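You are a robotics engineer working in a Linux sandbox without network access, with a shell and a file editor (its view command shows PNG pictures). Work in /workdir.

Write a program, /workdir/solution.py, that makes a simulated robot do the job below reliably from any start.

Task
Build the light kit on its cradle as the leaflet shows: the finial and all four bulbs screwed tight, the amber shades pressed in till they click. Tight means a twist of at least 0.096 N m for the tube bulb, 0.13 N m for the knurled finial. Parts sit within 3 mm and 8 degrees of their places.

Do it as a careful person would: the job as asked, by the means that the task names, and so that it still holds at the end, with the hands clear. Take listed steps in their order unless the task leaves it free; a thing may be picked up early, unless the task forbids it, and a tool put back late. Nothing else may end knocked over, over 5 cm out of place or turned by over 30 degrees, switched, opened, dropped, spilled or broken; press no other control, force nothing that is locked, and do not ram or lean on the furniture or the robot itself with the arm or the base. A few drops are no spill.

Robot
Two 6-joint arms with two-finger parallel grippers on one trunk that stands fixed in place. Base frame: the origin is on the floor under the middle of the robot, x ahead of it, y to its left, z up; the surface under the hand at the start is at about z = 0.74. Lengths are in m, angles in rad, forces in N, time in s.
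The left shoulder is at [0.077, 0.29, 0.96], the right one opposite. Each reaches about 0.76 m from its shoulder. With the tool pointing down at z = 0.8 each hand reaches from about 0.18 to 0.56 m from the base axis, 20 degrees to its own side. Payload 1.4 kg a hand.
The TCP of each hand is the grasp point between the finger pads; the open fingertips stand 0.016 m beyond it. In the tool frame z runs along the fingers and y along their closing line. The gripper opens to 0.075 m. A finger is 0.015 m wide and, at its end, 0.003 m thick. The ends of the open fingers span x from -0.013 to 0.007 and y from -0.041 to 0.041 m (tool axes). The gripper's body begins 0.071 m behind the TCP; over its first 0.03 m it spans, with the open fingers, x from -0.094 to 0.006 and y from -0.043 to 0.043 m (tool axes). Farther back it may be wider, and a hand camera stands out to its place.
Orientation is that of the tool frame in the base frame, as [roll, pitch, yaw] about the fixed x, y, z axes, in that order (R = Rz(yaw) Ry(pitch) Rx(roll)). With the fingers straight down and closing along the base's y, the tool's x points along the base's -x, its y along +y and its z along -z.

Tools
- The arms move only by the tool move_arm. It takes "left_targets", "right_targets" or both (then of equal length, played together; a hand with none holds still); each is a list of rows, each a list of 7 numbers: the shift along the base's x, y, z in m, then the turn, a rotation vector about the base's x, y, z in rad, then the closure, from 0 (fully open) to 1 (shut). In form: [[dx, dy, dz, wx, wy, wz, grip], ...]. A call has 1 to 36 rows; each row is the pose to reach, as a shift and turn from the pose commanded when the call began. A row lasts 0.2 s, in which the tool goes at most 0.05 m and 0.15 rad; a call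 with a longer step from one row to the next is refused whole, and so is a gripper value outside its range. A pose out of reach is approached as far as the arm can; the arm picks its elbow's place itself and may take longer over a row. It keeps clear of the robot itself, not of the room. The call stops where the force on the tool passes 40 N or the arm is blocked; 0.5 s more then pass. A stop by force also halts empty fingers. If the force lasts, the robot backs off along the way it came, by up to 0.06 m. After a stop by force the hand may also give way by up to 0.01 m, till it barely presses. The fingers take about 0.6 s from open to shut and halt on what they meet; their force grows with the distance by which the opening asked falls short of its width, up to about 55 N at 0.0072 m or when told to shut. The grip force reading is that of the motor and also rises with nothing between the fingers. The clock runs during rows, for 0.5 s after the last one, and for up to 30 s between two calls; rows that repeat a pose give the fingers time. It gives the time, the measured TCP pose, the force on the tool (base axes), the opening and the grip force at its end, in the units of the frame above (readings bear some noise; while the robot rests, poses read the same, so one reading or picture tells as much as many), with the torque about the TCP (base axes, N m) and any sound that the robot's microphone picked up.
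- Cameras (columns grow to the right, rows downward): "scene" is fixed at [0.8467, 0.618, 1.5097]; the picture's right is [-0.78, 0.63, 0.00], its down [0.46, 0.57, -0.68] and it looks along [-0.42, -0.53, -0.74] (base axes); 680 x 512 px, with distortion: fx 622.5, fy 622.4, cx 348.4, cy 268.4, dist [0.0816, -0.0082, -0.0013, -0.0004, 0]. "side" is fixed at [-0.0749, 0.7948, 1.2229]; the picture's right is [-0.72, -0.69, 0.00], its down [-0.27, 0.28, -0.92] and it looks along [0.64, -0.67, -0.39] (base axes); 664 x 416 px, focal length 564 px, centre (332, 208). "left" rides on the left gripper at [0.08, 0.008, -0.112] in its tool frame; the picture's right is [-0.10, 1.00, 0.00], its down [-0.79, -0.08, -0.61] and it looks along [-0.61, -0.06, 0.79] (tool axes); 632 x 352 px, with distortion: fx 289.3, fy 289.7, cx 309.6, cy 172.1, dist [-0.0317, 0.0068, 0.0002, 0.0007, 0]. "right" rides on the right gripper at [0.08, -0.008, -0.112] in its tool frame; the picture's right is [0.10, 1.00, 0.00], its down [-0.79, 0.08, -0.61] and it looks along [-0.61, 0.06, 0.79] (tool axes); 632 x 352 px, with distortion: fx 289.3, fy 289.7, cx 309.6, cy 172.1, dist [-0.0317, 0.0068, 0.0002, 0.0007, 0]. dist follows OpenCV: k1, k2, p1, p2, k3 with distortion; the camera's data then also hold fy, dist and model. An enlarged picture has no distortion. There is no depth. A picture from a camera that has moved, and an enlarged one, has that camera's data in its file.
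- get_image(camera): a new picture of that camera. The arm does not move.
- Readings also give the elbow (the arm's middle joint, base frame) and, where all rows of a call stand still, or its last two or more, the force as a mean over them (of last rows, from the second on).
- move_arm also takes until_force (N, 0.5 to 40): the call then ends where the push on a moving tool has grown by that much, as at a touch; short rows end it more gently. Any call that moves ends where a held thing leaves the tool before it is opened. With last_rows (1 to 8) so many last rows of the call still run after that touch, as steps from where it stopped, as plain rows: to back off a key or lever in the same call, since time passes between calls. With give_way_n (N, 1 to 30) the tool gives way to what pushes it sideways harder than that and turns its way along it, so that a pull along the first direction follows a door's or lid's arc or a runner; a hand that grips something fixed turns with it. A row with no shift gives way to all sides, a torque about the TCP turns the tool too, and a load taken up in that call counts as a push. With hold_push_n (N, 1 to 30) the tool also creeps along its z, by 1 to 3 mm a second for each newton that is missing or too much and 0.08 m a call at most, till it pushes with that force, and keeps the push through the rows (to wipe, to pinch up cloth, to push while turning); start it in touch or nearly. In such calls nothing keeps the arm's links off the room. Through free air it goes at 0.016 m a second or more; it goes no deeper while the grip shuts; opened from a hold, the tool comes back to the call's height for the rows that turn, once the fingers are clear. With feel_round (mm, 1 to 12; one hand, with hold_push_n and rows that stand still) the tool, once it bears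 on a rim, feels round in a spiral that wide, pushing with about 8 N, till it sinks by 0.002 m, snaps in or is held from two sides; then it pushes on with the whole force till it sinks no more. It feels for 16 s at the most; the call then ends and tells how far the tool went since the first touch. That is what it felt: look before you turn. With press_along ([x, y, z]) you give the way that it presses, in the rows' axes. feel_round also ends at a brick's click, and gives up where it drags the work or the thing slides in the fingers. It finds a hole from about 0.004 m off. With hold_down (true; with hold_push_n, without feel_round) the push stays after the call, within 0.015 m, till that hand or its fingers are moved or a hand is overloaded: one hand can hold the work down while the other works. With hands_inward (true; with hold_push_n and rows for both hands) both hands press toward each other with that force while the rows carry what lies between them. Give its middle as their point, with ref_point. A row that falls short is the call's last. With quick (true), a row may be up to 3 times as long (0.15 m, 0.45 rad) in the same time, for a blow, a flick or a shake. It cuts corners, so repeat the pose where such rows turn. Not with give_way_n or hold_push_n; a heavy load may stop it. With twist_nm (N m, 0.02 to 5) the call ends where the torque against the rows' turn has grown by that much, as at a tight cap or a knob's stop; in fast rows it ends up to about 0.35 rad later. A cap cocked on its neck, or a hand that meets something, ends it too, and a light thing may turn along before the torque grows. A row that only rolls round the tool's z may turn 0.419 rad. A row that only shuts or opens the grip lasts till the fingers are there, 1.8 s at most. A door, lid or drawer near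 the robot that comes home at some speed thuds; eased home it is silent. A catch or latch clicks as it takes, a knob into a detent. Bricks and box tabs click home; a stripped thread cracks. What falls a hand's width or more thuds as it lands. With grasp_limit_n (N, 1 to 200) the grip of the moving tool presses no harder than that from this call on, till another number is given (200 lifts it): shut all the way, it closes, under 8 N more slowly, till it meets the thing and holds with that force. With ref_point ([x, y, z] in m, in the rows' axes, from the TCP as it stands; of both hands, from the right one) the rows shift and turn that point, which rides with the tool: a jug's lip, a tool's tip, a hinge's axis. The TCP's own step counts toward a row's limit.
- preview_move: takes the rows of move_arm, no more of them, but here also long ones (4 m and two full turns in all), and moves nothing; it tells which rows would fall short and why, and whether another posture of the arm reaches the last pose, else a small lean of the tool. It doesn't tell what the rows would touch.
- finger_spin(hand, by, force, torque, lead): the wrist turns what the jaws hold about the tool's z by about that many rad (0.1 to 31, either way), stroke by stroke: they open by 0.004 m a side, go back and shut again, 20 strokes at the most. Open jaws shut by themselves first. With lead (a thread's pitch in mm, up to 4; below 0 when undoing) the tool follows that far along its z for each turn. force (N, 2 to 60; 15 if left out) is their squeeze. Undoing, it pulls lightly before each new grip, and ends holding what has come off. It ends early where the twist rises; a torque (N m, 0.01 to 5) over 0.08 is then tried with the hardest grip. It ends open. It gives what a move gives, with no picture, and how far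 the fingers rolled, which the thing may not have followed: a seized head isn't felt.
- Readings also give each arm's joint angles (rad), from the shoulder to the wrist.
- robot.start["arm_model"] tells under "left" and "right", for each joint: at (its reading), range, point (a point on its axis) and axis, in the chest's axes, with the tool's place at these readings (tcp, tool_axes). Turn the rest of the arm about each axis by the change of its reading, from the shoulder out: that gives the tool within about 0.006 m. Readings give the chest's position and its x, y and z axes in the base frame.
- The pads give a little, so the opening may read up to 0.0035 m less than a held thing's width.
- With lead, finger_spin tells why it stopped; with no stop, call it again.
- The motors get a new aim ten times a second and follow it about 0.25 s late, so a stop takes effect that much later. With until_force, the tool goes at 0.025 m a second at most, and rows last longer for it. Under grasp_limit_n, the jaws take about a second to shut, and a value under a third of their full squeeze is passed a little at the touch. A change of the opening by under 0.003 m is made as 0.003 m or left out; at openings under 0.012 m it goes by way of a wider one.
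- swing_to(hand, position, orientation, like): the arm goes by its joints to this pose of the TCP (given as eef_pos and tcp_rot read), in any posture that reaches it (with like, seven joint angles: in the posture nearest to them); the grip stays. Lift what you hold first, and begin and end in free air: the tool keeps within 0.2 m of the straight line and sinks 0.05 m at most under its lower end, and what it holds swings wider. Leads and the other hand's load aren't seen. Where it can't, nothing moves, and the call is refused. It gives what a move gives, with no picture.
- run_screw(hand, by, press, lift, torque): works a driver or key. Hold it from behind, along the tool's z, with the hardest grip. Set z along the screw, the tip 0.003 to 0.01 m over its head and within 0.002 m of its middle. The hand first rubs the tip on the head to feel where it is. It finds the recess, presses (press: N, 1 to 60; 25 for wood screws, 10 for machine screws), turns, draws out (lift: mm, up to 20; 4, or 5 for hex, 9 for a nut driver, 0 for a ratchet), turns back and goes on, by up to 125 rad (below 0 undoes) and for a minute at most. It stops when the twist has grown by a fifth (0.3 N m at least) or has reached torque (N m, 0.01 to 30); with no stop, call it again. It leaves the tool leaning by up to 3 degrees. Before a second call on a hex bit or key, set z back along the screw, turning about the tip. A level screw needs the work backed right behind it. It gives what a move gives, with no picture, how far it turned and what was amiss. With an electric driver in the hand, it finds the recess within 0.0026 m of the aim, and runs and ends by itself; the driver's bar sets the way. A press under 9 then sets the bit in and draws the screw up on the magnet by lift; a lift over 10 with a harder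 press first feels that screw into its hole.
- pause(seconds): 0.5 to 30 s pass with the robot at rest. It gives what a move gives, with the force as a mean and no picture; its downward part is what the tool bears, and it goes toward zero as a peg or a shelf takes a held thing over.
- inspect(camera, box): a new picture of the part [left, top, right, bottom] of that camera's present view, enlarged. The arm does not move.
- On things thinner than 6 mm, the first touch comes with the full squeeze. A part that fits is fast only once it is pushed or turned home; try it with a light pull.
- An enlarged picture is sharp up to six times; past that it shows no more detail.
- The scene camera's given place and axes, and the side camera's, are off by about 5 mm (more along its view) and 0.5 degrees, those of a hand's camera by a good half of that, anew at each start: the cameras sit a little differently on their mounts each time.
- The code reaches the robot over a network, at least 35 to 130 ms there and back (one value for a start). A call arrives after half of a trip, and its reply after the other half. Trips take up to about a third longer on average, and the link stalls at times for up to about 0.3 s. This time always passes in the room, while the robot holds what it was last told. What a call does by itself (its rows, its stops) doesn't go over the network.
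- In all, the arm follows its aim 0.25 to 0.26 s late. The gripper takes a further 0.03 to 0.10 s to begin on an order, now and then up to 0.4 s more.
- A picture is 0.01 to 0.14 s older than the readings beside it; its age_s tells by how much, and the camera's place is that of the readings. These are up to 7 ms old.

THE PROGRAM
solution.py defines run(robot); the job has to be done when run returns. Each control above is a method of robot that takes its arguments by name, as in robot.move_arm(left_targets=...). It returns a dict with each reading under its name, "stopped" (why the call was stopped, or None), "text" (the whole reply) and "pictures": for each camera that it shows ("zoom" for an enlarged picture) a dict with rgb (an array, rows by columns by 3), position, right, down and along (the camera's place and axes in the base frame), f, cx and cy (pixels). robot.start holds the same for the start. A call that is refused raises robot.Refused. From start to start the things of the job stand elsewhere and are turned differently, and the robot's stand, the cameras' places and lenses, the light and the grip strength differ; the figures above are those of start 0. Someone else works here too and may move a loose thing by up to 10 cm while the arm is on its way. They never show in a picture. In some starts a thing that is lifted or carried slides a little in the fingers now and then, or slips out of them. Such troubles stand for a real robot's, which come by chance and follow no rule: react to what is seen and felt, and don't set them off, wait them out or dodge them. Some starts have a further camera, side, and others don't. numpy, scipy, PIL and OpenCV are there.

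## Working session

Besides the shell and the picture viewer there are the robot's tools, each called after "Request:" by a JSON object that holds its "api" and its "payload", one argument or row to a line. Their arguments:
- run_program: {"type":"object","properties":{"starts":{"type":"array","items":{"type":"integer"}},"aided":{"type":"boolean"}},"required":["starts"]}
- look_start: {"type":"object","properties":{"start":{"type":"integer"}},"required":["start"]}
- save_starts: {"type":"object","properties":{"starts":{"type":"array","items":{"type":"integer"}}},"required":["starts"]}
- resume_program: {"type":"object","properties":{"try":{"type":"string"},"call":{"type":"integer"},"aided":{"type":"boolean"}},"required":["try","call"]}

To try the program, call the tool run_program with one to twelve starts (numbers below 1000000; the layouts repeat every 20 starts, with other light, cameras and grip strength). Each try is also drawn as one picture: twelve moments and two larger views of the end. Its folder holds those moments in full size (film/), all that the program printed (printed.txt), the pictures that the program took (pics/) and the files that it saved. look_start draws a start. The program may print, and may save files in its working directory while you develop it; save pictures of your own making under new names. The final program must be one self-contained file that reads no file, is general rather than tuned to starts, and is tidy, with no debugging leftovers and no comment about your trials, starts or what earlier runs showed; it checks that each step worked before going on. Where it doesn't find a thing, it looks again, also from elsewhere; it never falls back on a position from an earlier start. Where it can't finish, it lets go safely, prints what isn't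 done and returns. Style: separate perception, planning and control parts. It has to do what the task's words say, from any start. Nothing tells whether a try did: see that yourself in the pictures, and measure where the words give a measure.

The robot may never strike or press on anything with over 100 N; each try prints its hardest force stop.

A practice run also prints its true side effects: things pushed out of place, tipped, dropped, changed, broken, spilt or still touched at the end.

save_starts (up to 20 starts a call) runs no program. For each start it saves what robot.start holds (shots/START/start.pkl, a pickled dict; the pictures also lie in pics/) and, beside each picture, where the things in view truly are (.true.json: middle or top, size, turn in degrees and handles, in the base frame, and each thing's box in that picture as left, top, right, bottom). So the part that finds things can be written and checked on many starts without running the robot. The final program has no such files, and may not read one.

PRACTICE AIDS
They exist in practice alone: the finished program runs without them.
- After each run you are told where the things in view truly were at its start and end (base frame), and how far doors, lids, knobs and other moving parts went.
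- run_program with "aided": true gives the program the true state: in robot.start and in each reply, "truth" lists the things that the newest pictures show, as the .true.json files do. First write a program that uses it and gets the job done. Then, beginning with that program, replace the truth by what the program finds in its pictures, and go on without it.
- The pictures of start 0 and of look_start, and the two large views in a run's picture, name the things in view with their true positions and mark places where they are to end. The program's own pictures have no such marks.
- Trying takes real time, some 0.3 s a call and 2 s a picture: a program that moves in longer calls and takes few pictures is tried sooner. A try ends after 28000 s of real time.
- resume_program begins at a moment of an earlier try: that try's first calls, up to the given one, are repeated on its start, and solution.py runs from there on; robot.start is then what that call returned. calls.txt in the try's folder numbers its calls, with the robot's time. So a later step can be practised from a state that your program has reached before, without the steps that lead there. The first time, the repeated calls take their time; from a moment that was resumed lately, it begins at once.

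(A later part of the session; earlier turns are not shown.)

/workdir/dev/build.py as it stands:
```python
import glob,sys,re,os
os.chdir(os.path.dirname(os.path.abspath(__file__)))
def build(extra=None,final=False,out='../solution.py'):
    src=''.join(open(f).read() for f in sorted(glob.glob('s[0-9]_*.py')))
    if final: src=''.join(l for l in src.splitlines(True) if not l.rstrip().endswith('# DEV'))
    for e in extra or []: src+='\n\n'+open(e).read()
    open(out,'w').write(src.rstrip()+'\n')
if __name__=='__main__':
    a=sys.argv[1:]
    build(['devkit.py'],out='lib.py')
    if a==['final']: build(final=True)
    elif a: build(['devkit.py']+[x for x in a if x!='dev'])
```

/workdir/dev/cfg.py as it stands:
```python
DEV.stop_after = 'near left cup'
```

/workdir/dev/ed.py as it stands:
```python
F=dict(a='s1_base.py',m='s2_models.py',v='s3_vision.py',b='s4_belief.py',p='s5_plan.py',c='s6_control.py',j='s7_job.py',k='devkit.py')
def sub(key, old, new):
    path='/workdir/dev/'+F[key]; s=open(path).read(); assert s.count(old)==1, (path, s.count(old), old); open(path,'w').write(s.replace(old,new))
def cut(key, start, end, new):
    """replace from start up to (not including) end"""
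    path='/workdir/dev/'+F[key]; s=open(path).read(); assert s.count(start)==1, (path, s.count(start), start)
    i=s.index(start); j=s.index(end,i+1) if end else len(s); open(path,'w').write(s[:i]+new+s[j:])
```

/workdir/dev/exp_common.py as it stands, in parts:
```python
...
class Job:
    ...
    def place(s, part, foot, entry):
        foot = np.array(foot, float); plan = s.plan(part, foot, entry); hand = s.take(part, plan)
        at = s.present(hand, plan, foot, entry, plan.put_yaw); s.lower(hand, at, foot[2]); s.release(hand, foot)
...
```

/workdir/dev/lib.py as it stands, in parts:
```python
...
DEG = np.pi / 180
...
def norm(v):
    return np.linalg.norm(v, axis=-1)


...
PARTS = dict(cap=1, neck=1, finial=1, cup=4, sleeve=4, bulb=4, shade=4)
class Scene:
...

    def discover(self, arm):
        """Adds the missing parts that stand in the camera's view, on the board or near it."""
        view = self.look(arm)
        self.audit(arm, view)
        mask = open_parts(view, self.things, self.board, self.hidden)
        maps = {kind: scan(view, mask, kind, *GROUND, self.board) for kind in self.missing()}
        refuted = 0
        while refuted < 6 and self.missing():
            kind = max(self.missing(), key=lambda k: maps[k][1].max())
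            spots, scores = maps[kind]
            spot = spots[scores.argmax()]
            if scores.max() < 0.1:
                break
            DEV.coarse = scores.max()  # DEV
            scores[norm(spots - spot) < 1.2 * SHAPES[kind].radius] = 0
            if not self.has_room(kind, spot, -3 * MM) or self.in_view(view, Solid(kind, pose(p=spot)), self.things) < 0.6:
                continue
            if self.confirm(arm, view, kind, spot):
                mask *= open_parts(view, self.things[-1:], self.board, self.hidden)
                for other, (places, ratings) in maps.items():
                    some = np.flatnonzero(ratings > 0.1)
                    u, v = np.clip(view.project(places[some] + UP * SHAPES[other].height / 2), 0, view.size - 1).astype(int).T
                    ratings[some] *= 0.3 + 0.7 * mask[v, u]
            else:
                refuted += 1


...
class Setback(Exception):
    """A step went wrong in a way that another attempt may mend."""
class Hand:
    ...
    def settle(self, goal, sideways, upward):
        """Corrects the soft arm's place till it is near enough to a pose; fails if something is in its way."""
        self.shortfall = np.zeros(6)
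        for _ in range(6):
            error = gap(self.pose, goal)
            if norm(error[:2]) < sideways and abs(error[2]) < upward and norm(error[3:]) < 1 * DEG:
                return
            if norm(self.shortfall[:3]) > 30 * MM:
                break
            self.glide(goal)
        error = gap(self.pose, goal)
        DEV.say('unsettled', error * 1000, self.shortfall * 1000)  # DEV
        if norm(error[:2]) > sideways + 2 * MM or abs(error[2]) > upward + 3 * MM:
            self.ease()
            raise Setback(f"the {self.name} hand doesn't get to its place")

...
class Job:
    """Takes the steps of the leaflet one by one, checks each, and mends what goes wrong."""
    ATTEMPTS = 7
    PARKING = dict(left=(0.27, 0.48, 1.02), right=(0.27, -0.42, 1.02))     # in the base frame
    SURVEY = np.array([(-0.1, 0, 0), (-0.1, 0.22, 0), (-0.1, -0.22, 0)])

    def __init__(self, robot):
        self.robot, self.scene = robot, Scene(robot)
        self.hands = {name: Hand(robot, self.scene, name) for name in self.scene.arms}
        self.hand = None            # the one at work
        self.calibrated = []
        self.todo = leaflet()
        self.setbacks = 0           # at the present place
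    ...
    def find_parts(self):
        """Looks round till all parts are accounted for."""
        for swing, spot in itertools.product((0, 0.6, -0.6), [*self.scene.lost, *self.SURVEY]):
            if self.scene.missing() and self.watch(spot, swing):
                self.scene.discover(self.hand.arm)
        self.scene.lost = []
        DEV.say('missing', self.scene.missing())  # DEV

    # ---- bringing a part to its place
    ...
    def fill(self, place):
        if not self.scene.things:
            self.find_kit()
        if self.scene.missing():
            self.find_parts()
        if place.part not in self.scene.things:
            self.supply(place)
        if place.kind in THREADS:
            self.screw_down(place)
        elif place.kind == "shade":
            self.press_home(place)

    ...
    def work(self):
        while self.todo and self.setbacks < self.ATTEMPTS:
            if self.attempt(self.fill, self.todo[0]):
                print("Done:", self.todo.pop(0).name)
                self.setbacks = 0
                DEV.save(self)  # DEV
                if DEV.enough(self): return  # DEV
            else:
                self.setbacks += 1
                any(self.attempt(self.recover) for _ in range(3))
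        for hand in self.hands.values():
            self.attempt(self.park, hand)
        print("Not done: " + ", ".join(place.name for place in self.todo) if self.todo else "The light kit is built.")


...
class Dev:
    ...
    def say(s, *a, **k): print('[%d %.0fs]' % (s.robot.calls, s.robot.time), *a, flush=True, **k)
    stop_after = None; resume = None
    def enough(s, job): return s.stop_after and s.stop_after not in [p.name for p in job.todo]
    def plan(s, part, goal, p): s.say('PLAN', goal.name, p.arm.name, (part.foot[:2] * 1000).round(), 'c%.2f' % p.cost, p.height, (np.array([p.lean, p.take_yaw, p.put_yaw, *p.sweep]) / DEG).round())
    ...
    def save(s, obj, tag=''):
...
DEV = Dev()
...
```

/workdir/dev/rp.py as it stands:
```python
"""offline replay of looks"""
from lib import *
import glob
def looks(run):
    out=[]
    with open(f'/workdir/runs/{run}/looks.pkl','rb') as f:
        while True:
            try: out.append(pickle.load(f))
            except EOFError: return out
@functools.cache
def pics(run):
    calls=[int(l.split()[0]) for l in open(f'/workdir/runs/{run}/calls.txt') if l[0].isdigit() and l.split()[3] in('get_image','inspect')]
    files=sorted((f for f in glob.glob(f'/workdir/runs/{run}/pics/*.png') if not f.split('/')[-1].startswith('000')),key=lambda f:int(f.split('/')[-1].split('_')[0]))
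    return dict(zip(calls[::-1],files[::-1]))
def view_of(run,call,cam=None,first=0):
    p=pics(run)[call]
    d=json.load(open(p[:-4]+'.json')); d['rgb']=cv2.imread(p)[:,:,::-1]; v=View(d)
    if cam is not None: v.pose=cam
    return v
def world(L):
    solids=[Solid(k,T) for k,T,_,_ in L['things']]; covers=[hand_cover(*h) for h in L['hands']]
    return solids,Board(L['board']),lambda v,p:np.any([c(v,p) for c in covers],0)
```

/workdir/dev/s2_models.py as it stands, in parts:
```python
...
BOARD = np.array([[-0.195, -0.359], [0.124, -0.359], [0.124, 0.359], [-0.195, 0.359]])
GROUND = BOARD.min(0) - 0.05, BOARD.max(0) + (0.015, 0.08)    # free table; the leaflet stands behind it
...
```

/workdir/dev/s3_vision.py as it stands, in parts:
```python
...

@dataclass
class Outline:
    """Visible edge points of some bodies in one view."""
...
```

Request:
{"api": "run_program", "payload": {
  "starts": [15,17,18]
}}

```text
start 15: the program ran to its end; ended at 584 s after 484 calls; force stops 0; side effects: none; picture: runs/022_start15/film.png
truly, at the start (base frame, m): shade cup middle [0.593, -0.02, 0.755], turned -90.0 degrees; socket sleeve middle [0.413, 0.47, 0.766], turned -90.0 degrees; shade cup middle [0.593, -0.11, 0.755], turned -90.0 degrees; socket sleeve middle [0.413, 0.412, 0.766], turned -90.0 degrees; shade cup middle [0.503, -0.02, 0.755], turned -90.0 degrees; socket sleeve middle [0.413, 0.354, 0.766], turned -90.0 degrees; shade cup middle [0.503, -0.11, 0.755], turned -90.0 degrees; socket sleeve middle [0.413, 0.296, 0.766], turned -90.0 degrees; center cap middle [0.383, 0.16, 0.756], turned -90.0 degrees; finial neck middle [0.383, 0.228, 0.76], turned -90.0 degrees; tube bulb middle [0.413, 0.035, 0.79], turned 90.0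 degrees; amber shade middle [0.593, 0.43, 0.799], turned 90.0 degrees; tube bulb middle [0.413, -0.028, 0.79], turned 90.0 degrees; amber shade middle [0.593, 0.335, 0.799], turned 90.0 degrees; tube bulb middle [0.413, -0.091, 0.79], turned 90.0 degrees; amber shade middle [0.498, 0.43, 0.799], turned 90.0 degrees
truly, at the end (base frame, m): shade cup middle [0.449, 0.235, 0.801], turned -125.0 degrees; socket sleeve middle [0.413, 0.47, 0.766], turned -90.0 degrees; shade cup middle [0.449, 0.085, 0.801], turned -77.0 degrees; socket sleeve middle [0.413, 0.412, 0.766], turned -90.0 degrees; shade cup middle [0.598, 0.085, 0.801], turned -104.0 degrees; socket sleeve middle [0.413, 0.354, 0.766], turned -90.0 degrees; shade cup middle [0.598, 0.233, 0.801], turned 12.0 degrees; socket sleeve middle [0.413, 0.296, 0.766], turned -90.0 degrees; center cap middle [0.523, 0.159, 0.808], turned -81.0 degrees; finial neck middle [0.523, 0.16, 0.826], turned -94.0 degrees; tube bulb middle [0.413, 0.035, 0.79], turned 90.0 degrees; amber shade middle [0.593, 0.43, 0.799], turned 90.0 degrees; tube bulb middle [0.413, -0.028, 0.79], turned 90.0 degrees; amber shade middle [0.593, 0.335, 0.799], turned 90.0 degrees; tube bulb middle [0.413, -0.091, 0.79], turned 90.0 degrees; amber shade middle [0.498, 0.43, 0.799], turned 90.0 degrees
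484 calls 584 s; 7 done; Setback: the cap left the fingers Setback: the neck isn't where it was Setback: the cup slid in the fingers Setback: the cup left the fingers [484 584s] checkpoint

start 17: the program ran to its end; ended at 532 s after 424 calls; force stops 0; side effects: none; picture: runs/022_start17/film.png
truly, at the start (base frame, m): shade cup middle [0.593, -0.02, 0.755], turned -90.0 degrees; socket sleeve middle [0.413, 0.47, 0.766], turned -90.0 degrees; shade cup middle [0.593, -0.11, 0.755], turned -90.0 degrees; socket sleeve middle [0.413, 0.412, 0.766], turned -90.0 degrees; shade cup middle [0.503, -0.02, 0.755], turned -90.0 degrees; socket sleeve middle [0.413, 0.354, 0.766], turned -90.0 degrees; shade cup middle [0.503, -0.11, 0.755], turned -90.0 degrees; socket sleeve middle [0.413, 0.296, 0.766], turned -90.0 degrees; center cap middle [0.383, 0.16, 0.756], turned -90.0 degrees; finial neck middle [0.383, 0.228, 0.76], turned -90.0 degrees; tube bulb middle [0.413, 0.035, 0.79], turned 90.0 degrees; amber shade middle [0.593, 0.43, 0.799], turned 90.0 degrees; tube bulb middle [0.413, -0.028, 0.79], turned 90.0 degrees; amber shade middle [0.593, 0.335, 0.799], turned 90.0 degrees; tube bulb middle [0.413, -0.091, 0.79], turned 90.0 degrees; amber shade middle [0.498, 0.43, 0.799], turned 90.0 degrees
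truly, at the end (base frame, m): shade cup middle [0.45, 0.235, 0.801], turned -86.0 degrees; socket sleeve middle [0.413, 0.47, 0.766], turned -90.0 degrees; shade cup middle [0.448, 0.086, 0.801], turned -65.0 degrees; socket sleeve middle [0.413, 0.412, 0.766], turned -90.0 degrees; shade cup middle [0.597, 0.084, 0.801], turned -101.0 degrees; socket sleeve middle [0.413, 0.354, 0.766], turned -90.0 degrees; shade cup middle [0.598, 0.233, 0.801], turned 15.0 degrees; socket sleeve middle [0.413, 0.296, 0.766], turned -90.0 degrees; center cap middle [0.524, 0.16, 0.808], turned -86.0 degrees; finial neck middle [0.524, 0.16, 0.826], turned -101.0 degrees; tube bulb middle [0.413, 0.035, 0.79], turned 90.0 degrees; amber shade middle [0.593, 0.43, 0.799], turned 90.0 degrees; tube bulb middle [0.413, -0.028, 0.79], turned 90.0 degrees; amber shade middle [0.593, 0.335, 0.799], turned 90.0 degrees; tube bulb middle [0.413, -0.091, 0.79], turned 90.0 degrees; amber shade middle [0.498, 0.43, 0.799], turned 90.0 degrees
424 calls 532 s; 7 done; Setback: the cup isn't where it was [424 532s] checkpoint

start 18: the program ran to its end; ended at 679 s after 526 calls; force stops 0; side effects: none; picture: runs/022_start18/film.png
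truly, at the start (base frame, m): shade cup middle [0.593, -0.02, 0.755], turned -90.0 degrees; socket sleeve middle [0.413, 0.47, 0.766], turned -90.0 degrees; shade cup middle [0.593, -0.11, 0.755], turned -90.0 degrees; socket sleeve middle [0.413, 0.412, 0.766], turned -90.0 degrees; shade cup middle [0.503, -0.02, 0.755], turned -90.0 degrees; socket sleeve middle [0.413, 0.354, 0.766], turned -90.0 degrees; shade cup middle [0.503, -0.11, 0.755], turned -90.0 degrees; socket sleeve middle [0.413, 0.296, 0.766], turned -90.0 degrees; center cap middle [0.383, 0.16, 0.756], turned -90.0 degrees; finial neck middle [0.383, 0.228, 0.76], turned -90.0 degrees; tube bulb middle [0.413, 0.035, 0.79], turned 90.0 degrees; amber shade middle [0.593, 0.43, 0.799], turned 90.0 degrees; tube bulb middle [0.413, -0.028, 0.79], turned 90.0 degrees; amber shade middle [0.593, 0.335, 0.799], turned 90.0 degrees; tube bulb middle [0.413, -0.091, 0.79], turned 90.0 degrees; amber shade middle [0.498, 0.43, 0.799], turned 90.0 degrees
truly, at the end (base frame, m): shade cup middle [0.449, 0.234, 0.801], turned -87.0 degrees; socket sleeve middle [0.413, 0.47, 0.766], turned -90.0 degrees; shade cup middle [0.448, 0.086, 0.801], turned -80.0 degrees; socket sleeve middle [0.413, 0.412, 0.766], turned -90.0 degrees; shade cup middle [0.597, 0.084, 0.801], turned -105.0 degrees; socket sleeve middle [0.413, 0.354, 0.766], turned -90.0 degrees; shade cup middle [0.599, 0.233, 0.801], turned 8.0 degrees; socket sleeve middle [0.413, 0.296, 0.766], turned -90.0 degrees; center cap middle [0.523, 0.159, 0.808], turned -66.0 degrees; finial neck middle [0.523, 0.16, 0.826], turned -96.0 degrees; tube bulb middle [0.413, 0.035, 0.79], turned 90.0 degrees; amber shade middle [0.593, 0.43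, 0.799], turned 90.0 degrees; tube bulb middle [0.413, -0.028, 0.79], turned 90.0 degrees; amber shade middle [0.593, 0.335, 0.799], turned 90.0 degrees; tube bulb middle [0.413, -0.091, 0.79], turned 90.0 degrees; amber shade middle [0.498, 0.43, 0.799], turned 90.0 degrees
526 calls 679 s; 7 done; Setback: the cap isn't where it was Setback: a part has been moved Setback: the cup left the fingers [526 679s] checkpoint
```

```bash
cd /workdir/runs && cat > /workdir/dev/lg.sh <<'EOF'
#!/bin/bash
# lg.sh RUN : compact log
sed -e 's/ rows \[/ r [/' -e "s/{'until_force': [0-9]*} stopped in row \([0-9]*\).*/UF\1/" -e "s/{'twist_nm': [0-9.]*} stopped in row \([0-9]*\).*/TW\1/" -e 's/  */ /g' -e 's/\[ /[/g' -e 's/0000000000000001//' /workdir/runs/$1/log.txt | grep -v -e checkpoint | cut -c1-${2:-170}
EOF
chmod +x /workdir/dev/lg.sh; for s in 15 17 18; do echo == $s; ../dev/lg.sh 022_start$s 230 | grep -B4 -A3 Setback; done
```

```text
== 15
[58 53s] seen #29 cap [-140.1 0. 0.1] tilt [0. -0.] sup 0.85
[62 56s] seen #30 cap [-140.1 -0.1 0.1] tilt [0. -0.] sup 0.82
[62 56s] line [-2.03 0.97 -5.12 7.22 11. -3.48]
[65 62s] l 5 r [-147.07 2.14 55.72] F [-0.7 0.5 -1. ] T [0.01 -0.03 -0.03] w 37.0 g 0 stopped in row 5 (left hand): the held thing left the tool; the commanded pose is now the measured one
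Setback: the cap left the fingers
[70 67s] confirm cap 0.58 0.61 [-145. 1. 0.]
[70 67s] fitted #32 cap [-145.4 1.4 0. ] tilt [-0. 0.] sup 0.89
[70 67s] missing []
--
[97 94s] released #38 cap [0.5 0.7 52. ] tilt [0. -0.] sup 0.64
Done: cap
[97 94s] PLAN neck left [-243. -389.] c0.78 0.013000000000000001 [40. -90. -15. -65. 65.]
[100 100s] look 39 left 178 pts 0.22 neck0.19
Setback: the neck isn't where it was
[105 105s] confirm neck 0.24 0.25 [-196. -343. -9.]
[105 105s] look 41 left 76 pts 0.32 neck0.24
[105 105s] fitted #41 neck [-195.6 -342.6 -9. ] tilt [-0. 0.] sup 0.24
--
[421 516s] seen #96 cup [70.8 -179.7 0.1] tilt [-0. -0.] sup 0.72
[421 516s] line [-0.15 0.03 -0.15 4.42 -7.83 1.86]
[425 521s] JUMP cup 0.23>0.02 [-0.47 -0.21 -29. 0. 0. 0. ]
[426 521s] held #97 cup [66.2 -182.3 0.4] tilt [1.1 0.4] sup 0.68
Setback: the cup slid in the fingers
[427 522s] r 3 r [61.42 -184.87 52.79] F [0.7 0.9 -0.7] T [-0.02 0. 0.01] w 33.6 g 0 stopped in row 1 (right hand): the held thing left the tool; the commanded pose is now the measured one
Setback: the cup left the fingers
[432 527s] confirm cup 0.45 0.52 [66. -182. 0.]
[432 527s] fitted #99 cup [66.6 -182. -0. ] tilt [-0. -0.] sup 0.83
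[432 527s] missing []
== 17
Done: finial
[255 352s] PLAN far right cup left [-20. -180.] c1.05 0.008 [35. -5. -25. -65. -15.]
[258 357s] look 61 left 970 pts 0.36 cup0.00
[259 357s] audit cup [-19.99 -179.99 0.07] sup 0.00 score -0.10
Setback: the cup isn't where it was
[264 363s] confirm cup 0.41 0.47 [-10. -111. 0.]
[264 363s] fitted #63 cup [-9. -111. 0.] tilt [-0. 0.] sup 0.81
[264 363s] missing []
== 18
[70 77s] missing ['shade']
[70 77s] PLAN cap left [-140. -0.] c0.18 0.005 [20. -25. -15. -90. 55.]
[73 82s] look 37 left 996 pts 0.53 cap0.01
[74 82s] audit cap [-140.12 -0.05 0.26] sup 0.01 score -0.10
Setback: the cap isn't where it was
[79 87s] confirm cap 0.62 0.67 [-111. -22. 0.]
[79 87s] fitted #39 cap [-110.8 -21.7 0.1] tilt [-0. 0.] sup 0.92
[86 102s] confirm shade 0.15 0.22 [60. -392. -9.]
--
[143 184s] fitted #65 shade [60.1 -390.1 -9.1] tilt [-0. -0.] sup 0.22
[155 214s] missing ['shade']
[155 214s] PLAN neck left [-140. 68.] c0.18 0.013000000000000001 [20. -10. -15. -90. 55.]
[158 220s] seen #72 neck [-140. 67.9 0. ] tilt [-0. 0.] sup 1.00
Setback: a part has been moved
[163 225s] confirm shade 0.19 0.33 [69. 270. 0.]
[163 225s] fitted #74 shade [68.9 269.6 -0.2] tilt [0. 0.] sup 0.81
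[163 225s] missing []
--
[489 642s] seen #130 cup [-159.1 -80.1 -0. ] tilt [-0.1 0.1] sup 0.72
[489 642s] line [-1.41 1.14 -1.69 1.01 6.13 -2.65]
[494 647s] held #131 cup [-161.3 -78.8 32.8] tilt [0.8 -0. ] sup 0.74
[495 650s] l 9 r [-128.41 -12.15 117.29] F [2.7 -0.7 -0.1] T [0. 0.03 0.02] w 38.6 g 0 stopped in row 5 (left hand): the held thing left the tool; the commanded pose is now the measured one
Setback: the cup left the fingers
[500 654s] confirm cup 0.41 0.50 [-152. -58. 0.]
[500 654s] fitted #133 cup [-151.5 -58.2 0.1] tilt [-0. 0.] sup 0.82
[500 654s] missing []
```

```bash
cd /workdir/runs && ../dev/lg.sh 022_start17 150 | sed -n '/PLAN finial/,$p' | head -75
```

```text
[109 104s] PLAN finial left [-140. -68.] c0.74 0.009000000000000001 [25. -35. -20. -115. 75.]
[112 107s] seen #42 finial [-140. -68.1 0.2] tilt [-0. 0.] sup 0.66
[116 112s] seen #43 finial [-140. -68.3 0.2] tilt [-0. 0.] sup 0.39
[116 112s] line [-1.04 1.7 0.22 -2.14 -0.66 5.32]
[122 117s] held #44 finial [-142.7 -66.8 33.1] tilt [1. -0.2] sup 0.64
[125 122s] look 45 left 929 pts 0.79 shade0.23
[129 125s] over #46 finial [0. 0.3 105.3] tilt [-0. -0.4] sup 0.75
[131 128s] down #46 finial [0.8 1.8 94.9] tilt [-0.3 -0.2] sup 0.75
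[138 138s] released #47 finial [0.3 -0.4 94.9] tilt [0.5 0.4] sup 0.97
[138 138s] PLAN finial left [0. -0.] c0.60 0.009000000000000001 [20. -20. -20. -120. 85.]
[141 143s] seen #48 finial [0.4 -0.2 94.9] tilt [-0. 0.2] sup 0.94
[145 148s] seen #49 finial [0.5 -0.2 94.8] tilt [-0.2 0.2] sup 0.89
[145 148s] line [-2.22 1.05 -2.81 1.67 3.71 -4.66]
[150 156s] stroke 204.0 twist 0.05 0.00 w 20.4 z 95.0 sup 0.89
[158 173s] stroke 204.0 twist 0.04 0.00 w 20.4 z 94.3 sup 0.87
[168 193s] stroke 204.0 twist 0.02 0.00 w 20.8 z 93.5 sup 0.88
[178 212s] stroke 204.0 twist 0.03 0.00 w 20.4 z 92.9 sup 0.82
[188 231s] stroke 204.0 twist 0.02 0.00 w 20.4 z 92.1 sup 0.86
[199 251s] stroke 205.0 twist 0.03 0.00 w 20.8 z 91.4 sup 0.91
[210 270s] stroke 204.0 twist 0.03 0.00 w 20.6 z 90.7 sup 0.89
[219 289s] stroke 204.0 twist 0.05 0.00 w 20.4 z 89.8 sup 0.93
[227 306s] stroke 204.0 twist 0.05 0.00 w 20.6 z 89.0 sup 0.92
[237 325s] stroke 203.0 twist 0.04 0.00 w 20.8 z 88.3 sup 0.87
[245 338s] l 24 r [-1.32 -2.04 106.53] F [-1.2 -0.1 -2.1] T [-0.06 -0.17 -0.11] w 20.4 g 54 TW6
0.15 0.22 0.31 0.28 0.34 [250 344s] stroke 42.0 twist 0.34 0.34 w 20.4 z 88.3 sup 0.85
Done: finial
[255 352s] PLAN far right cup left [-20. -180.] c1.05 0.008 [35. -5. -25. -65. -15.]
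[258 357s] look 61 left 970 pts 0.36 cup0.00
[259 357s] audit cup [-19.99 -179.99 0.07] sup 0.00 score -0.10
Setback: the cup isn't where it was
[264 363s] confirm cup 0.41 0.47 [-10. -111. 0.]
[264 363s] fitted #63 cup [-9. -111. 0.] tilt [-0. 0.] sup 0.81
[264 363s] missing []
[264 363s] PLAN far right cup left [-9. -111.] c0.64 0.008 [35. -15. -25. -65. -15.]
[267 367s] seen #64 cup [-8.6 -111.4 -0.1] tilt [-0. -0.] sup 0.80
[271 371s] seen #65 cup [-8.4 -111.3 -0.1] tilt [-0. -0.] sup 0.61
[271 371s] line [-1.61 -0.99 0.57 1.31 2.15 -4.68]
[277 377s] held #66 cup [-11.6 -107.7 29.4] tilt [1.2 -0.5] sup 0.69
[289 388s] over #68 cup [74.8 -74.4 88.5] tilt [-0. -0.1] sup 0.67
[291 391s] down #68 cup [74.8 -75.7 47.1] tilt [-0.6 0.2] sup 0.67
[294 393s] JUMP cup 0.11>0.07 [0. 0. 2.5 0. 0. 0. ]
[295 393s] released #69 cup [74.2 -74.9 46. ] tilt [0.6 -0.7] sup 0.60
Done: far right cup
[295 393s] PLAN far left cup left [-20. -270.] c1.67 0.008 [40. -85. 20. 15. 40.]
[299 397s] audit holder [-108.18 -318.05 0. ] sup 0.14 score 0.31
[300 397s] audit holder [-107.54 -255.64 -0.01] sup 0.12 score 0.10
[300 397s] seen #70 cup [-19.6 -270. 0.2] tilt [-0. 0.] sup 0.79
[304 401s] seen #71 cup [-19.6 -270.2 0.2] tilt [-0. 0.1] sup 0.80
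[304 401s] line [0.41 1.5 0.11 0.91 -4.51 5.23]
[311 408s] held #72 cup [-19.6 -269.5 29.1] tilt [0.8 -0.4] sup 0.75
[321 419s] over #74 cup [74.8 74.7 88.3] tilt [-0.2 -0. ] sup 0.69
[322 422s] l 5 r [67.34 71.77 63.21] F [-0.8 0.2 0.1] T [-0.01 -0.01 0.01] w 57.2 g 15 UF5
[322 422s] down #74 cup [76.4 74.9 46.1] tilt [-0.6 0.1] sup 0.69
[326 424s] released #75 cup [74.7 74. 46.2] tilt [0.1 0.1] sup 0.70
Done: far left cup
[326 424s] PLAN near right cup right [70. -270.] c0.41 0.008 [30. 20. 45. 0. 100.]
[345 445s] mount [1.93 -0.3 -1.27 -2.88 -3.69 -0.7 ]
[348 449s] seen #79 cup [70.6 -270.2 0.2] tilt [-0. 0.] sup 0.77
[352 453s] seen #80 cup [70.8 -269.9 0.2] tilt [-0.1 0. ] sup 0.72
[352 453s] line [0.26 1.95 -1.28 -2.05 3.31 -5.94]
[358 459s] held #81 cup [68.9 -271.8 29.2] tilt [1.4 0.1] sup 0.62
[365 466s] over #83 cup [-74.8 -74.8 87.7] tilt [0.3 0.2] sup 0.66
[366 469s] r 5 r [-77.75 -78.08 63.43] F [0. 0. -0.6] T [0.03 -0.03 0.01] w 57.2 g 14 UF5
[366 469s] down #83 cup [-73.1 -73.3 45.5] tilt [-0.4 -0.3] sup 0.66
[370 471s] released #84 cup [-74.3 -73.7 46.2] tilt [0.1 -0.1] sup 0.72
Done: near right cup
[370 471s] PLAN board right [70. -180.] c0.87 0.008 [40. 35. 20. -35. 20.]
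[373 476s] seen #85 cup [70.4 -179.9 0.3] tilt [0.1 -0. ] sup 0.80
[377 480s] seen #86 cup [70.5 -179.9 0.2] tilt [0. -0.] sup 0.70
[377 480s] line [-0.94 0.24 -1.96 0.46 4.56 -1.7 ]
[383 486s] held #87 cup [68.4 -180.5 27.4] tilt [0.8 0.2] sup 0.72
[392 496s] over #89 cup [-156.6 -81.5 4.3] tilt [-0. 0.1] sup 0.80
[394 497s] down #89 cup [-156.5 -78.1 -0.1] tilt [-0.4 -0.5] sup 0.80
[398 500s] released #90 cup [-158.3 -79.4 0.2] tilt [-0.1 0.1] sup 0.80
[398 500s] PLAN near left cup left [-158. -79.] c0.19 0.008 [20. -30. -10. -110. 100.]
```

```bash
cd /workdir/runs && ../dev/lg.sh 022_start18 100 | sed -e 's/tilt \[[^]]*\]//' | grep -e confirm -e audit -e "fitted.*shade" | head -42 | awk '{printf "%s | ", $0} NR%2==0 {print ""}'; grep -h "stroke" 022_start1[58]/log.txt | cut -c1-100 | awk 'NR<4 || /twist 0.[1-9]/'
```

```text
[27 23s] confirm cap 0.55 0.58 [-140. -0. 0.] | [28 23s] confirm sleeve 0.49 0.74 [-110. 194. 0.] | 
[29 23s] confirm sleeve 0.45 0.65 [-110. 136. 0.] | [30 23s] confirm cup 0.42 0.50 [70. -180. 0.] | 
[31 23s] confirm finial 0.38 0.39 [-140. -68. 0.] | [32 23s] confirm shade 0.33 0.39 [-25. 174. 0.] | 
[32 23s] fitted #12 shade [-25.4 174.6 -0.4]  sup 0.84 | [33 23s] confirm neck 0.28 0.15 [-194. 4. 0.] | 
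[34 23s] confirm neck 0.26 0.17 [-100. -377. -9.] | [35 23s] confirm bulb 0.26 0.20 [-108. -320. 0.] | 
[36 23s] confirm neck 0.24 0.30 [-140. 68. 0.] | [37 23s] confirm bulb 0.20 0.29 [-108. -193. 0.] | 
[38 23s] confirm shade 0.19 0.31 [69. 174. 0.] | [38 23s] fitted #18 shade [69. 174.7 -0.3]  sup 0.81 | 
[39 23s] confirm bulb 0.18 0.38 [-108. -257. 0.] | [40 23s] confirm sleeve 0.16 0.09 [-184. 32. 0.] | 
[41 23s] confirm bulb 0.14 0.13 [-202. -17. -9.] | [42 23s] confirm bulb 0.13 0.09 [-190. -154. 0.] | 
[43 23s] confirm sleeve 0.13 0.03 [-190. -307. 0.] | [46 35s] confirm sleeve 0.50 0.68 [-110. 252. 0.] | 
[47 35s] confirm sleeve 0.48 0.64 [-110. 310. 0.] | [48 35s] confirm shade 0.32 0.41 [-26. 269. 0.] | 
[48 35s] fitted #23 shade [-25.7 269.6 -0.3]  sup 0.87 | [49 35s] confirm bulb 0.15 0.06 [-181. 43. 0.] | 
[52 44s] confirm bulb 0.46 0.52 [-108. -126. 0.] | [53 44s] confirm cup 0.42 0.36 [-20. -270. 0.] | 
[54 44s] confirm cup 0.41 0.51 [70. -270. 0.] | [55 44s] confirm cup 0.37 0.49 [-20. -180. 0.] | 
[56 44s] confirm shade 0.14 0.22 [61. -393. -9.] | [56 44s] fitted #29 shade [60.9 -393. -9.1]  sup 0.22 | 
[59 51s] confirm shade 0.15 0.19 [61. -391. -9.] | [59 51s] fitted #31 shade [63.3 -393.1 -8.9]  sup 0.26 | 
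[64 62s] confirm shade 0.10 0.11 [135. 61. -9.] | [74 82s] audit cap [-140.12 -0.05 0.26] sup 0.01 score -0.10 | 
[79 87s] confirm cap 0.62 0.67 [-111. -22. 0.] | [86 102s] confirm shade 0.15 0.22 [60. -392. -9.] | 
[86 102s] fitted #43 shade [60.2 -392.9 -9. ]  sup 0.27 | [89 107s] confirm shade 0.13 0.19 [55. -388. -9.] | 
[89 107s] fitted #45 shade [57.8 -390.6 -8.9]  sup 0.28 | [90 107s] confirm shade 0.11 0.18 [120. -398. -9.] | 
[90 107s] fitted #46 shade [119.3 -397.9 -9. ]  sup 0.23 | [93 111s] confirm shade 0.12 0.16 [2. 312. 0.] | 
[191 195s] stroke 184.0 twist 0.05 0.00 w 20.4 z 94.9 sup 0.80
[202 214s] stroke 184.0 twist 0.00 0.00 w 20.4 z 94.2 sup 0.84
[214 233s] stroke 184.0 twist 0.03 0.00 w 20.4 z 93.6 sup 0.83
0.13 0.15 0.13 0.28 0.27 0.29 0.35 [303 390s] stroke 66.0 twist 0.35 0.35 w 20.4 z 88.1 sup 0.80
0.13 0.26 0.28 0.27 0.32 0.29 0.36 [334 486s] stroke 132.0 twist 0.36 0.36 w 20.7 z 87.9 sup 0.86
```

```bash
cd /workdir/dev && python3 - <<'EOF'
from ed import *
sub('j',"SURVEY = np.array([(-0.1, 0, 0), (-0.1, 0.22, 0), (-0.1, -0.22, 0)])","SURVEY = np.array([(x, y, 0) for x in (-0.1, 0.03) for y in (0, 0.22, -0.22)])")
sub('j',"                self.scene.discover(self.hand.arm)\n","                self.scene.discover(self.hand.arm, GROUND if swing else (BOARD.min(0), BOARD.max(0)))\n")
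sub('b','''    def discover(self, arm):
        """Adds the missing parts that stand in the camera's view, on the board or near it."""''','''    def discover(self, arm, region):
        """Adds the missing parts that stand in the camera's view, within a rectangle."""''')
sub('b',"*GROUND, self.board)","*region, self.board)")
sub('c',"norm(error[3:]) < 1 * DEG","norm(error[3:5]) < 1.2 * DEG")
sub('j',"        DEV.say('missing', self.scene.missing())  # DEV\n","        DEV.missing(self)  # DEV\n")
sub('j',"                self.setbacks += 1\n","                self.setbacks += 1\n                DEV.setback(self)  # DEV\n")
sub('k',"    def enough(","""    skip = False
    def missing(s, job):
        s.say('missing', job.scene.missing())
        if s.skip:
            for kind in job.scene.missing():
                print('Setback SKIP', kind); s.robot.get_image(camera='scene')
                PARTS[kind] -= 1; job.todo.remove([p for p in job.todo if p.kind == kind][-1])
            if s.skip == job.todo[0].name: pass
    def setback(s, job): s.save(job, 'setback')
    def enough(""")
sub('j',"        if place.part not in self.scene.things:","        if place not in self.todo: raise Setback('skipped')  # DEV\n        if place.part not in self.scene.things:")
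sub('p','@dataclass\nclass Place:','@dataclass(eq=False)\nclass Place:')
EOF
cd .. && echo "DEV.skip = True" > dev/cfg.py && python3 dev/build.py dev cfg.py && python3 -c "import solution"
```

```text
(no output)
```

Request:
{"api": "run_program", "payload": {
  "starts": [15,17,18,19,1,7]
}}

```text
start 15: the program ran to its end; ended at 1616 s after 1225 calls; force stops 0; side effects: none; picture: runs/023_start15/film.png
truly, at the start (base frame, m): shade cup middle [0.593, -0.02, 0.755], turned -90.0 degrees; socket sleeve middle [0.413, 0.47, 0.766], turned -90.0 degrees; shade cup middle [0.593, -0.11, 0.755], turned -90.0 degrees; socket sleeve middle [0.413, 0.412, 0.766], turned -90.0 degrees; shade cup middle [0.503, -0.02, 0.755], turned -90.0 degrees; socket sleeve middle [0.413, 0.354, 0.766], turned -90.0 degrees; shade cup middle [0.503, -0.11, 0.755], turned -90.0 degrees; socket sleeve middle [0.413, 0.296, 0.766], turned -90.0 degrees; center cap middle [0.383, 0.16, 0.756], turned -90.0 degrees; finial neck middle [0.383, 0.228, 0.76], turned -90.0 degrees; tube bulb middle [0.413, 0.035, 0.79], turned 90.0 degrees; amber shade middle [0.593, 0.43, 0.799], turned 90.0 degrees; tube bulb middle [0.413, -0.028, 0.79], turned 90.0 degrees; amber shade middle [0.593, 0.335, 0.799], turned 90.0 degrees; tube bulb middle [0.413, -0.091, 0.79], turned 90.0 degrees; amber shade middle [0.498, 0.43, 0.799], turned 90.0 degrees
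truly, at the end (base frame, m): shade cup middle [0.449, 0.235, 0.801], turned -74.0 degrees; shade cup middle [0.449, 0.087, 0.801], turned -65.0 degrees; socket sleeve middle [0.596, 0.236, 0.815], turned -117.0 degrees; shade cup middle [0.598, 0.087, 0.801], turned -101.0 degrees; socket sleeve middle [0.449, 0.235, 0.815], turned -87.0 degrees; shade cup middle [0.596, 0.235, 0.801], turned 13.0 degrees; socket sleeve middle [0.449, 0.087, 0.815], turned -130.0 degrees; center cap middle [0.522, 0.16, 0.808], turned -81.0 degrees; finial neck middle [0.522, 0.161, 0.826], turned -98.0 degrees; tube bulb middle [0.448, 0.235, 0.856], turned 36.0 degrees; amber shade middle [0.596, 0.235, 0.848], turned 56.0 degrees; tube bulb middle [0.448, 0.087, 0.856], turned -145.0 degrees; amber shade middle [0.449, 0.235, 0.848], turned 85.0 degrees; tube bulb middle [0.597, 0.235, 0.856], turned -169.0 degrees; amber shade middle [0.598, 0.087, 0.848], turned 60.0 degrees; tube bulb middle [0.597, 0.087, 0.856], turned 175.0 degrees
1225 calls 1616 s; 19 done; The light kit is built.

start 17: the program ran to its end; ended at 1771 s after 1291 calls; force stops 0; side effects: none; picture: runs/023_start17/film.png
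truly, at the start (base frame, m): shade cup middle [0.593, -0.02, 0.755], turned -90.0 degrees; socket sleeve middle [0.413, 0.47, 0.766], turned -90.0 degrees; shade cup middle [0.593, -0.11, 0.755], turned -90.0 degrees; socket sleeve middle [0.413, 0.412, 0.766], turned -90.0 degrees; shade cup middle [0.503, -0.02, 0.755], turned -90.0 degrees; socket sleeve middle [0.413, 0.354, 0.766], turned -90.0 degrees; shade cup middle [0.503, -0.11, 0.755], turned -90.0 degrees; socket sleeve middle [0.413, 0.296, 0.766], turned -90.0 degrees; center cap middle [0.383, 0.16, 0.756], turned -90.0 degrees; finial neck middle [0.383, 0.228, 0.76], turned -90.0 degrees; tube bulb middle [0.413, 0.035, 0.79], turned 90.0 degrees; amber shade middle [0.593, 0.43, 0.799], turned 90.0 degrees; tube bulb middle [0.413, -0.028, 0.79], turned 90.0 degrees; amber shade middle [0.593, 0.335, 0.799], turned 90.0 degrees; tube bulb middle [0.413, -0.091, 0.79], turned 90.0 degrees; amber shade middle [0.498, 0.43, 0.799], turned 90.0 degrees
truly, at the end (base frame, m): shade cup middle [0.45, 0.235, 0.801], turned -85.0 degrees; socket sleeve middle [0.597, 0.086, 0.815], turned -137.0 degrees; shade cup middle [0.449, 0.086, 0.801], turned -65.0 degrees; socket sleeve middle [0.598, 0.234, 0.815], turned -116.0 degrees; shade cup middle [0.598, 0.085, 0.801], turned -106.0 degrees; socket sleeve middle [0.45, 0.235, 0.815], turned -89.0 degrees; shade cup middle [0.599, 0.234, 0.801], turned 15.0 degrees; socket sleeve middle [0.448, 0.087, 0.815], turned -131.0 degrees; center cap middle [0.524, 0.16, 0.808], turned -86.0 degrees; finial neck middle [0.524, 0.16, 0.826], turned -101.0 degrees; tube bulb middle [0.449, 0.235, 0.856], turned -84.0 degrees; amber shade middle [0.599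, 0.234, 0.848], turned 55.0 degrees; tube bulb middle [0.448, 0.087, 0.856], turned 78.0 degrees; amber shade middle [0.559, 0.349, 0.779], turned 88.0 degrees; tube bulb middle [0.598, 0.234, 0.856], turned -175.0 degrees; amber shade middle [0.598, 0.085, 0.848], turned 55.0 degrees
1291 calls 1768 s; 18 done; Setback: the shade left the fingers Setback: the left hand doesn't get to its place Setback: the shade isn't where it was Setback SKIP shade Setback CRASH Traceback (most recent call last):

start 18: the program ran to its end; ended at 703 s after 572 calls; force stops 0; side effects: none; picture: runs/023_start18/film.png
truly, at the start (base frame, m): shade cup middle [0.593, -0.02, 0.755], turned -90.0 degrees; socket sleeve middle [0.413, 0.47, 0.766], turned -90.0 degrees; shade cup middle [0.593, -0.11, 0.755], turned -90.0 degrees; socket sleeve middle [0.413, 0.412, 0.766], turned -90.0 degrees; shade cup middle [0.503, -0.02, 0.755], turned -90.0 degrees; socket sleeve middle [0.413, 0.354, 0.766], turned -90.0 degrees; shade cup middle [0.503, -0.11, 0.755], turned -90.0 degrees; socket sleeve middle [0.413, 0.296, 0.766], turned -90.0 degrees; center cap middle [0.383, 0.16, 0.756], turned -90.0 degrees; finial neck middle [0.383, 0.228, 0.76], turned -90.0 degrees; tube bulb middle [0.413, 0.035, 0.79], turned 90.0 degrees; amber shade middle [0.593, 0.43, 0.799], turned 90.0 degrees; tube bulb middle [0.413, -0.028, 0.79], turned 90.0 degrees; amber shade middle [0.593, 0.335, 0.799], turned 90.0 degrees; tube bulb middle [0.413, -0.091, 0.79], turned 90.0 degrees; amber shade middle [0.498, 0.43, 0.799], turned 90.0 degrees
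truly, at the end (base frame, m): shade cup middle [0.449, 0.234, 0.801], turned -94.0 degrees; socket sleeve middle [0.597, 0.085, 0.815], turned -126.0 degrees; shade cup middle [0.448, 0.087, 0.801], turned -66.0 degrees; socket sleeve middle [0.598, 0.234, 0.815], turned -109.0 degrees; shade cup middle [0.597, 0.085, 0.801], turned -105.0 degrees; socket sleeve middle [0.413, 0.354, 0.766], turned -90.0 degrees; shade cup middle [0.596, 0.234, 0.801], turned 6.0 degrees; socket sleeve middle [0.447, 0.086, 0.815], turned -131.0 degrees; center cap middle [0.522, 0.16, 0.808], turned -81.0 degrees; finial neck middle [0.522, 0.16, 0.826], turned -97.0 degrees; tube bulb middle [0.413, 0.035, 0.79], turned 90.0 degrees; amber shade middle [0.593, 0.43, 0.799], turned 90.0 degrees; tube bulb middle [0.413, -0.028, 0.79], turned 90.0 degrees; amber shade middle [0.593, 0.335, 0.799], turned 90.0 degrees; tube bulb middle [0.413, -0.091, 0.79], turned 90.0 degrees; amber shade middle [0.498, 0.43, 0.799], turned 90.0 degrees
572 calls 703 s; 10 done; Setback: the cup isn't where it was Setback: the cup left the fingers Setback: the cup left the fingers Setback: no sleeve is within reach Setback: no sleeve is within reach Setback: no sleeve is within reach Setback: no sleeve is within reach Setback: no sleeve is within reach Not done: near left sleeve, far right bulb, far left bulb, near right bulb, near left bulb, far righ

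start 19: the program ran to its end; ended at 1709 s after 1278 calls; force stops 0; side effects: none; picture: runs/023_start19/film.png
truly, at the start (base frame, m): shade cup middle [0.593, -0.02, 0.755], turned -90.0 degrees; socket sleeve middle [0.413, 0.47, 0.766], turned -90.0 degrees; shade cup middle [0.593, -0.11, 0.755], turned -90.0 degrees; socket sleeve middle [0.413, 0.412, 0.766], turned -90.0 degrees; shade cup middle [0.503, -0.02, 0.755], turned -90.0 degrees; socket sleeve middle [0.413, 0.354, 0.766], turned -90.0 degrees; shade cup middle [0.503, -0.11, 0.755], turned -90.0 degrees; socket sleeve middle [0.413, 0.296, 0.766], turned -90.0 degrees; center cap middle [0.383, 0.16, 0.756], turned -90.0 degrees; finial neck middle [0.383, 0.228, 0.76], turned -90.0 degrees; tube bulb middle [0.413, 0.035, 0.79], turned 90.0 degrees; amber shade middle [0.593, 0.43, 0.799], turned 90.0 degrees; tube bulb middle [0.413, -0.028, 0.79], turned 90.0 degrees; amber shade middle [0.593, 0.335, 0.799], turned 90.0 degrees; tube bulb middle [0.413, -0.091, 0.79], turned 90.0 degrees; amber shade middle [0.498, 0.43, 0.799], turned 90.0 degrees
truly, at the end (base frame, m): shade cup middle [0.449, 0.235, 0.801], turned -84.0 degrees; socket sleeve middle [0.596, 0.086, 0.815], turned -140.0 degrees; shade cup middle [0.447, 0.086, 0.801], turned -60.0 degrees; socket sleeve middle [0.596, 0.235, 0.815], turned -125.0 degrees; shade cup middle [0.596, 0.086, 0.801], turned -105.0 degrees; socket sleeve middle [0.449, 0.235, 0.815], turned -88.0 degrees; shade cup middle [0.596, 0.235, 0.801], turned 10.0 degrees; socket sleeve middle [0.448, 0.086, 0.815], turned -131.0 degrees; center cap middle [0.523, 0.161, 0.808], turned -80.0 degrees; finial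 neck middle [0.522, 0.161, 0.826], turned -95.0 degrees; tube bulb middle [0.448, 0.235, 0.856], turned -89.0 degrees; amber shade middle [0.596, 0.086, 0.848], turned 95.0 degrees; tube bulb middle [0.448, 0.087, 0.856], turned -146.0 degrees; amber shade middle [0.449, 0.235, 0.848], turned 100.0 degrees; tube bulb middle [0.597, 0.235, 0.856], turned -173.0 degrees; amber shade middle [0.596, 0.235, 0.848], turned 11.0 degrees
1278 calls 1709 s; 19 done; Setback: the cup isn't where it was Setback: the shade doesn't go down onto the far left shade The light kit is built.

start 1: the program ran to its end; ended at 1555 s after 1184 calls; force stops 0; side effects: none; picture: runs/023_start1/film.png
truly, at the start (base frame, m): shade cup middle [0.593, -0.02, 0.755], turned -90.0 degrees; socket sleeve middle [0.413, 0.47, 0.766], turned -90.0 degrees; shade cup middle [0.593, -0.11, 0.755], turned -90.0 degrees; socket sleeve middle [0.413, 0.412, 0.766], turned -90.0 degrees; shade cup middle [0.503, -0.02, 0.755], turned -90.0 degrees; socket sleeve middle [0.413, 0.354, 0.766], turned -90.0 degrees; shade cup middle [0.503, -0.11, 0.755], turned -90.0 degrees; socket sleeve middle [0.413, 0.296, 0.766], turned -90.0 degrees; center cap middle [0.383, 0.16, 0.756], turned -90.0 degrees; finial neck middle [0.383, 0.228, 0.76], turned -90.0 degrees; tube bulb middle [0.413, 0.035, 0.79], turned 90.0 degrees; amber shade middle [0.593, 0.43, 0.799], turned 90.0 degrees; tube bulb middle [0.413, -0.028, 0.79], turned 90.0 degrees; amber shade middle [0.593, 0.335, 0.799], turned 90.0 degrees; tube bulb middle [0.413, -0.091, 0.79], turned 90.0 degrees; amber shade middle [0.498, 0.43, 0.799], turned 90.0 degrees
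truly, at the end (base frame, m): shade cup middle [0.448, 0.234, 0.801], turned -85.0 degrees; socket sleeve middle [0.597, 0.086, 0.815], turned -130.0 degrees; shade cup middle [0.449, 0.086, 0.801], turned -75.0 degrees; socket sleeve middle [0.597, 0.235, 0.815], turned -115.0 degrees; shade cup middle [0.597, 0.086, 0.801], turned -105.0 degrees; socket sleeve middle [0.448, 0.235, 0.815], turned -90.0 degrees; shade cup middle [0.598, 0.234, 0.801], turned 15.0 degrees; socket sleeve middle [0.449, 0.086, 0.815], turned -131.0 degrees; center cap middle [0.523, 0.161, 0.808], turned -80.0 degrees; finial neck middle [0.522, 0.16, 0.826], turned -94.0 degrees; tube bulb middle [0.448, 0.235, 0.856], turned -88.0 degrees; amber shade middle [0.597, 0.086, 0.848], turned 100.0 degrees; tube bulb middle [0.448, 0.086, 0.856], turned -144.0 degrees; amber shade middle [0.448, 0.234, 0.848], turned 98.0 degrees; tube bulb middle [0.597, 0.235, 0.856], turned -164.0 degrees; amber shade middle [0.598, 0.234, 0.848], turned 50.0 degrees
1184 calls 1555 s; 19 done; Setback: the shade left the fingers The light kit is built.

start 7: the program did not end by itself; ended at 617 s after 500 calls; force stops 0; side effects: none; picture: runs/023_start7/film.png
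truly, at the start (base frame, m): shade cup middle [0.593, -0.02, 0.755], turned -90.0 degrees; socket sleeve middle [0.413, 0.47, 0.766], turned -90.0 degrees; shade cup middle [0.593, -0.11, 0.755], turned -90.0 degrees; socket sleeve middle [0.413, 0.412, 0.766], turned -90.0 degrees; shade cup middle [0.503, -0.02, 0.755], turned -90.0 degrees; socket sleeve middle [0.413, 0.354, 0.766], turned -90.0 degrees; shade cup middle [0.503, -0.11, 0.755], turned -90.0 degrees; socket sleeve middle [0.413, 0.296, 0.766], turned -90.0 degrees; center cap middle [0.383, 0.16, 0.756], turned -90.0 degrees; finial neck middle [0.383, 0.228, 0.76], turned -90.0 degrees; tube bulb middle [0.413, 0.035, 0.79], turned 90.0 degrees; amber shade middle [0.593, 0.43, 0.799], turned 90.0 degrees; tube bulb middle [0.413, -0.028, 0.79], turned 90.0 degrees; amber shade middle [0.593, 0.335, 0.799], turned 90.0 degrees; tube bulb middle [0.413, -0.091, 0.79], turned 90.0 degrees; amber shade middle [0.498, 0.43, 0.799], turned 90.0 degrees
truly, at the end (base frame, m): shade cup middle [0.45, 0.234, 0.801], turned -21.0 degrees; socket sleeve middle [0.597, 0.084, 0.815], turned -135.0 degrees; shade cup middle [0.449, 0.086, 0.801], turned -65.0 degrees; socket sleeve middle [0.599, 0.233, 0.815], turned -110.0 degrees; shade cup middle [0.598, 0.085, 0.801], turned -105.0 degrees; socket sleeve middle [0.413, 0.354, 0.766], turned -90.0 degrees; shade cup middle [0.598, 0.233, 0.801], turned 14.0 degrees; socket sleeve middle [0.448, 0.086, 0.815], turned -131.0 degrees; center cap middle [0.523, 0.159, 0.808], turned -81.0 degrees; finial neck middle [0.523, 0.159, 0.826], turned -97.0 degrees; tube bulb middle [0.413, 0.035, 0.79], turned 90.0 degrees; amber shade middle [0.593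, 0.43, 0.799], turned 90.0 degrees; tube bulb middle [0.413, -0.028, 0.79], turned 90.0 degrees; amber shade middle [0.593, 0.335, 0.799], turned 90.0 degrees; tube bulb middle [0.413, -0.091, 0.79], turned 90.0 degrees; amber shade middle [0.498, 0.43, 0.799], turned 90.0 degrees
```

```bash
cd /workdir
cat runs/023_start7/printed.txt | tail -5; tail -3 runs/023_start7/calls.txt; dev/lg.sh 023_start7 | tail -8; dev/lg.sh 023_start18 | grep -B3 -A1 "no sleeve" | head -6; free -m; ls runs/023_start15/film | tr '\n' ' '
```

```text
498 613.5 s move_arm
499 615.2 s move_arm
500 617.4 s move_arm
[489 594s] released #111 sleeve [-74.7 -74.4 49.1] tilt [-0.2 0.3] sup 0.90
Done: near right sleeve
Setback: no sleeve is within reach
Setback: no sleeve is within reach
Setback: no sleeve is within reach
Setback: no sleeve is within reach
Setback: no sleeve is within reach
Setback: no sleeve is within reach
[552 636s] down #125 sleeve [-75.9 -73.8 49.9] tilt [0.2 -0.4] sup 0.61
[556 638s] released #126 sleeve [-75.1 -74.4 49. ] tilt [-0.4 0.1] sup 0.88
Done: near right sleeve
Setback: no sleeve is within reach
Setback: no sleeve is within reach
Setback: no sleeve is within reach
               total        used        free      shared  buff/cache   available
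Mem:            3984         354        3205          13         654        3629
Swap:              0           0           0
00_0s.png 01_49s.png 02_95s.png 03_155s.png 04_251s.png 05_395s.png 06_547s.png 07_731s.png 08_900s.png 09_1110s.png 10_1372s.png 11_1616s.png 
```

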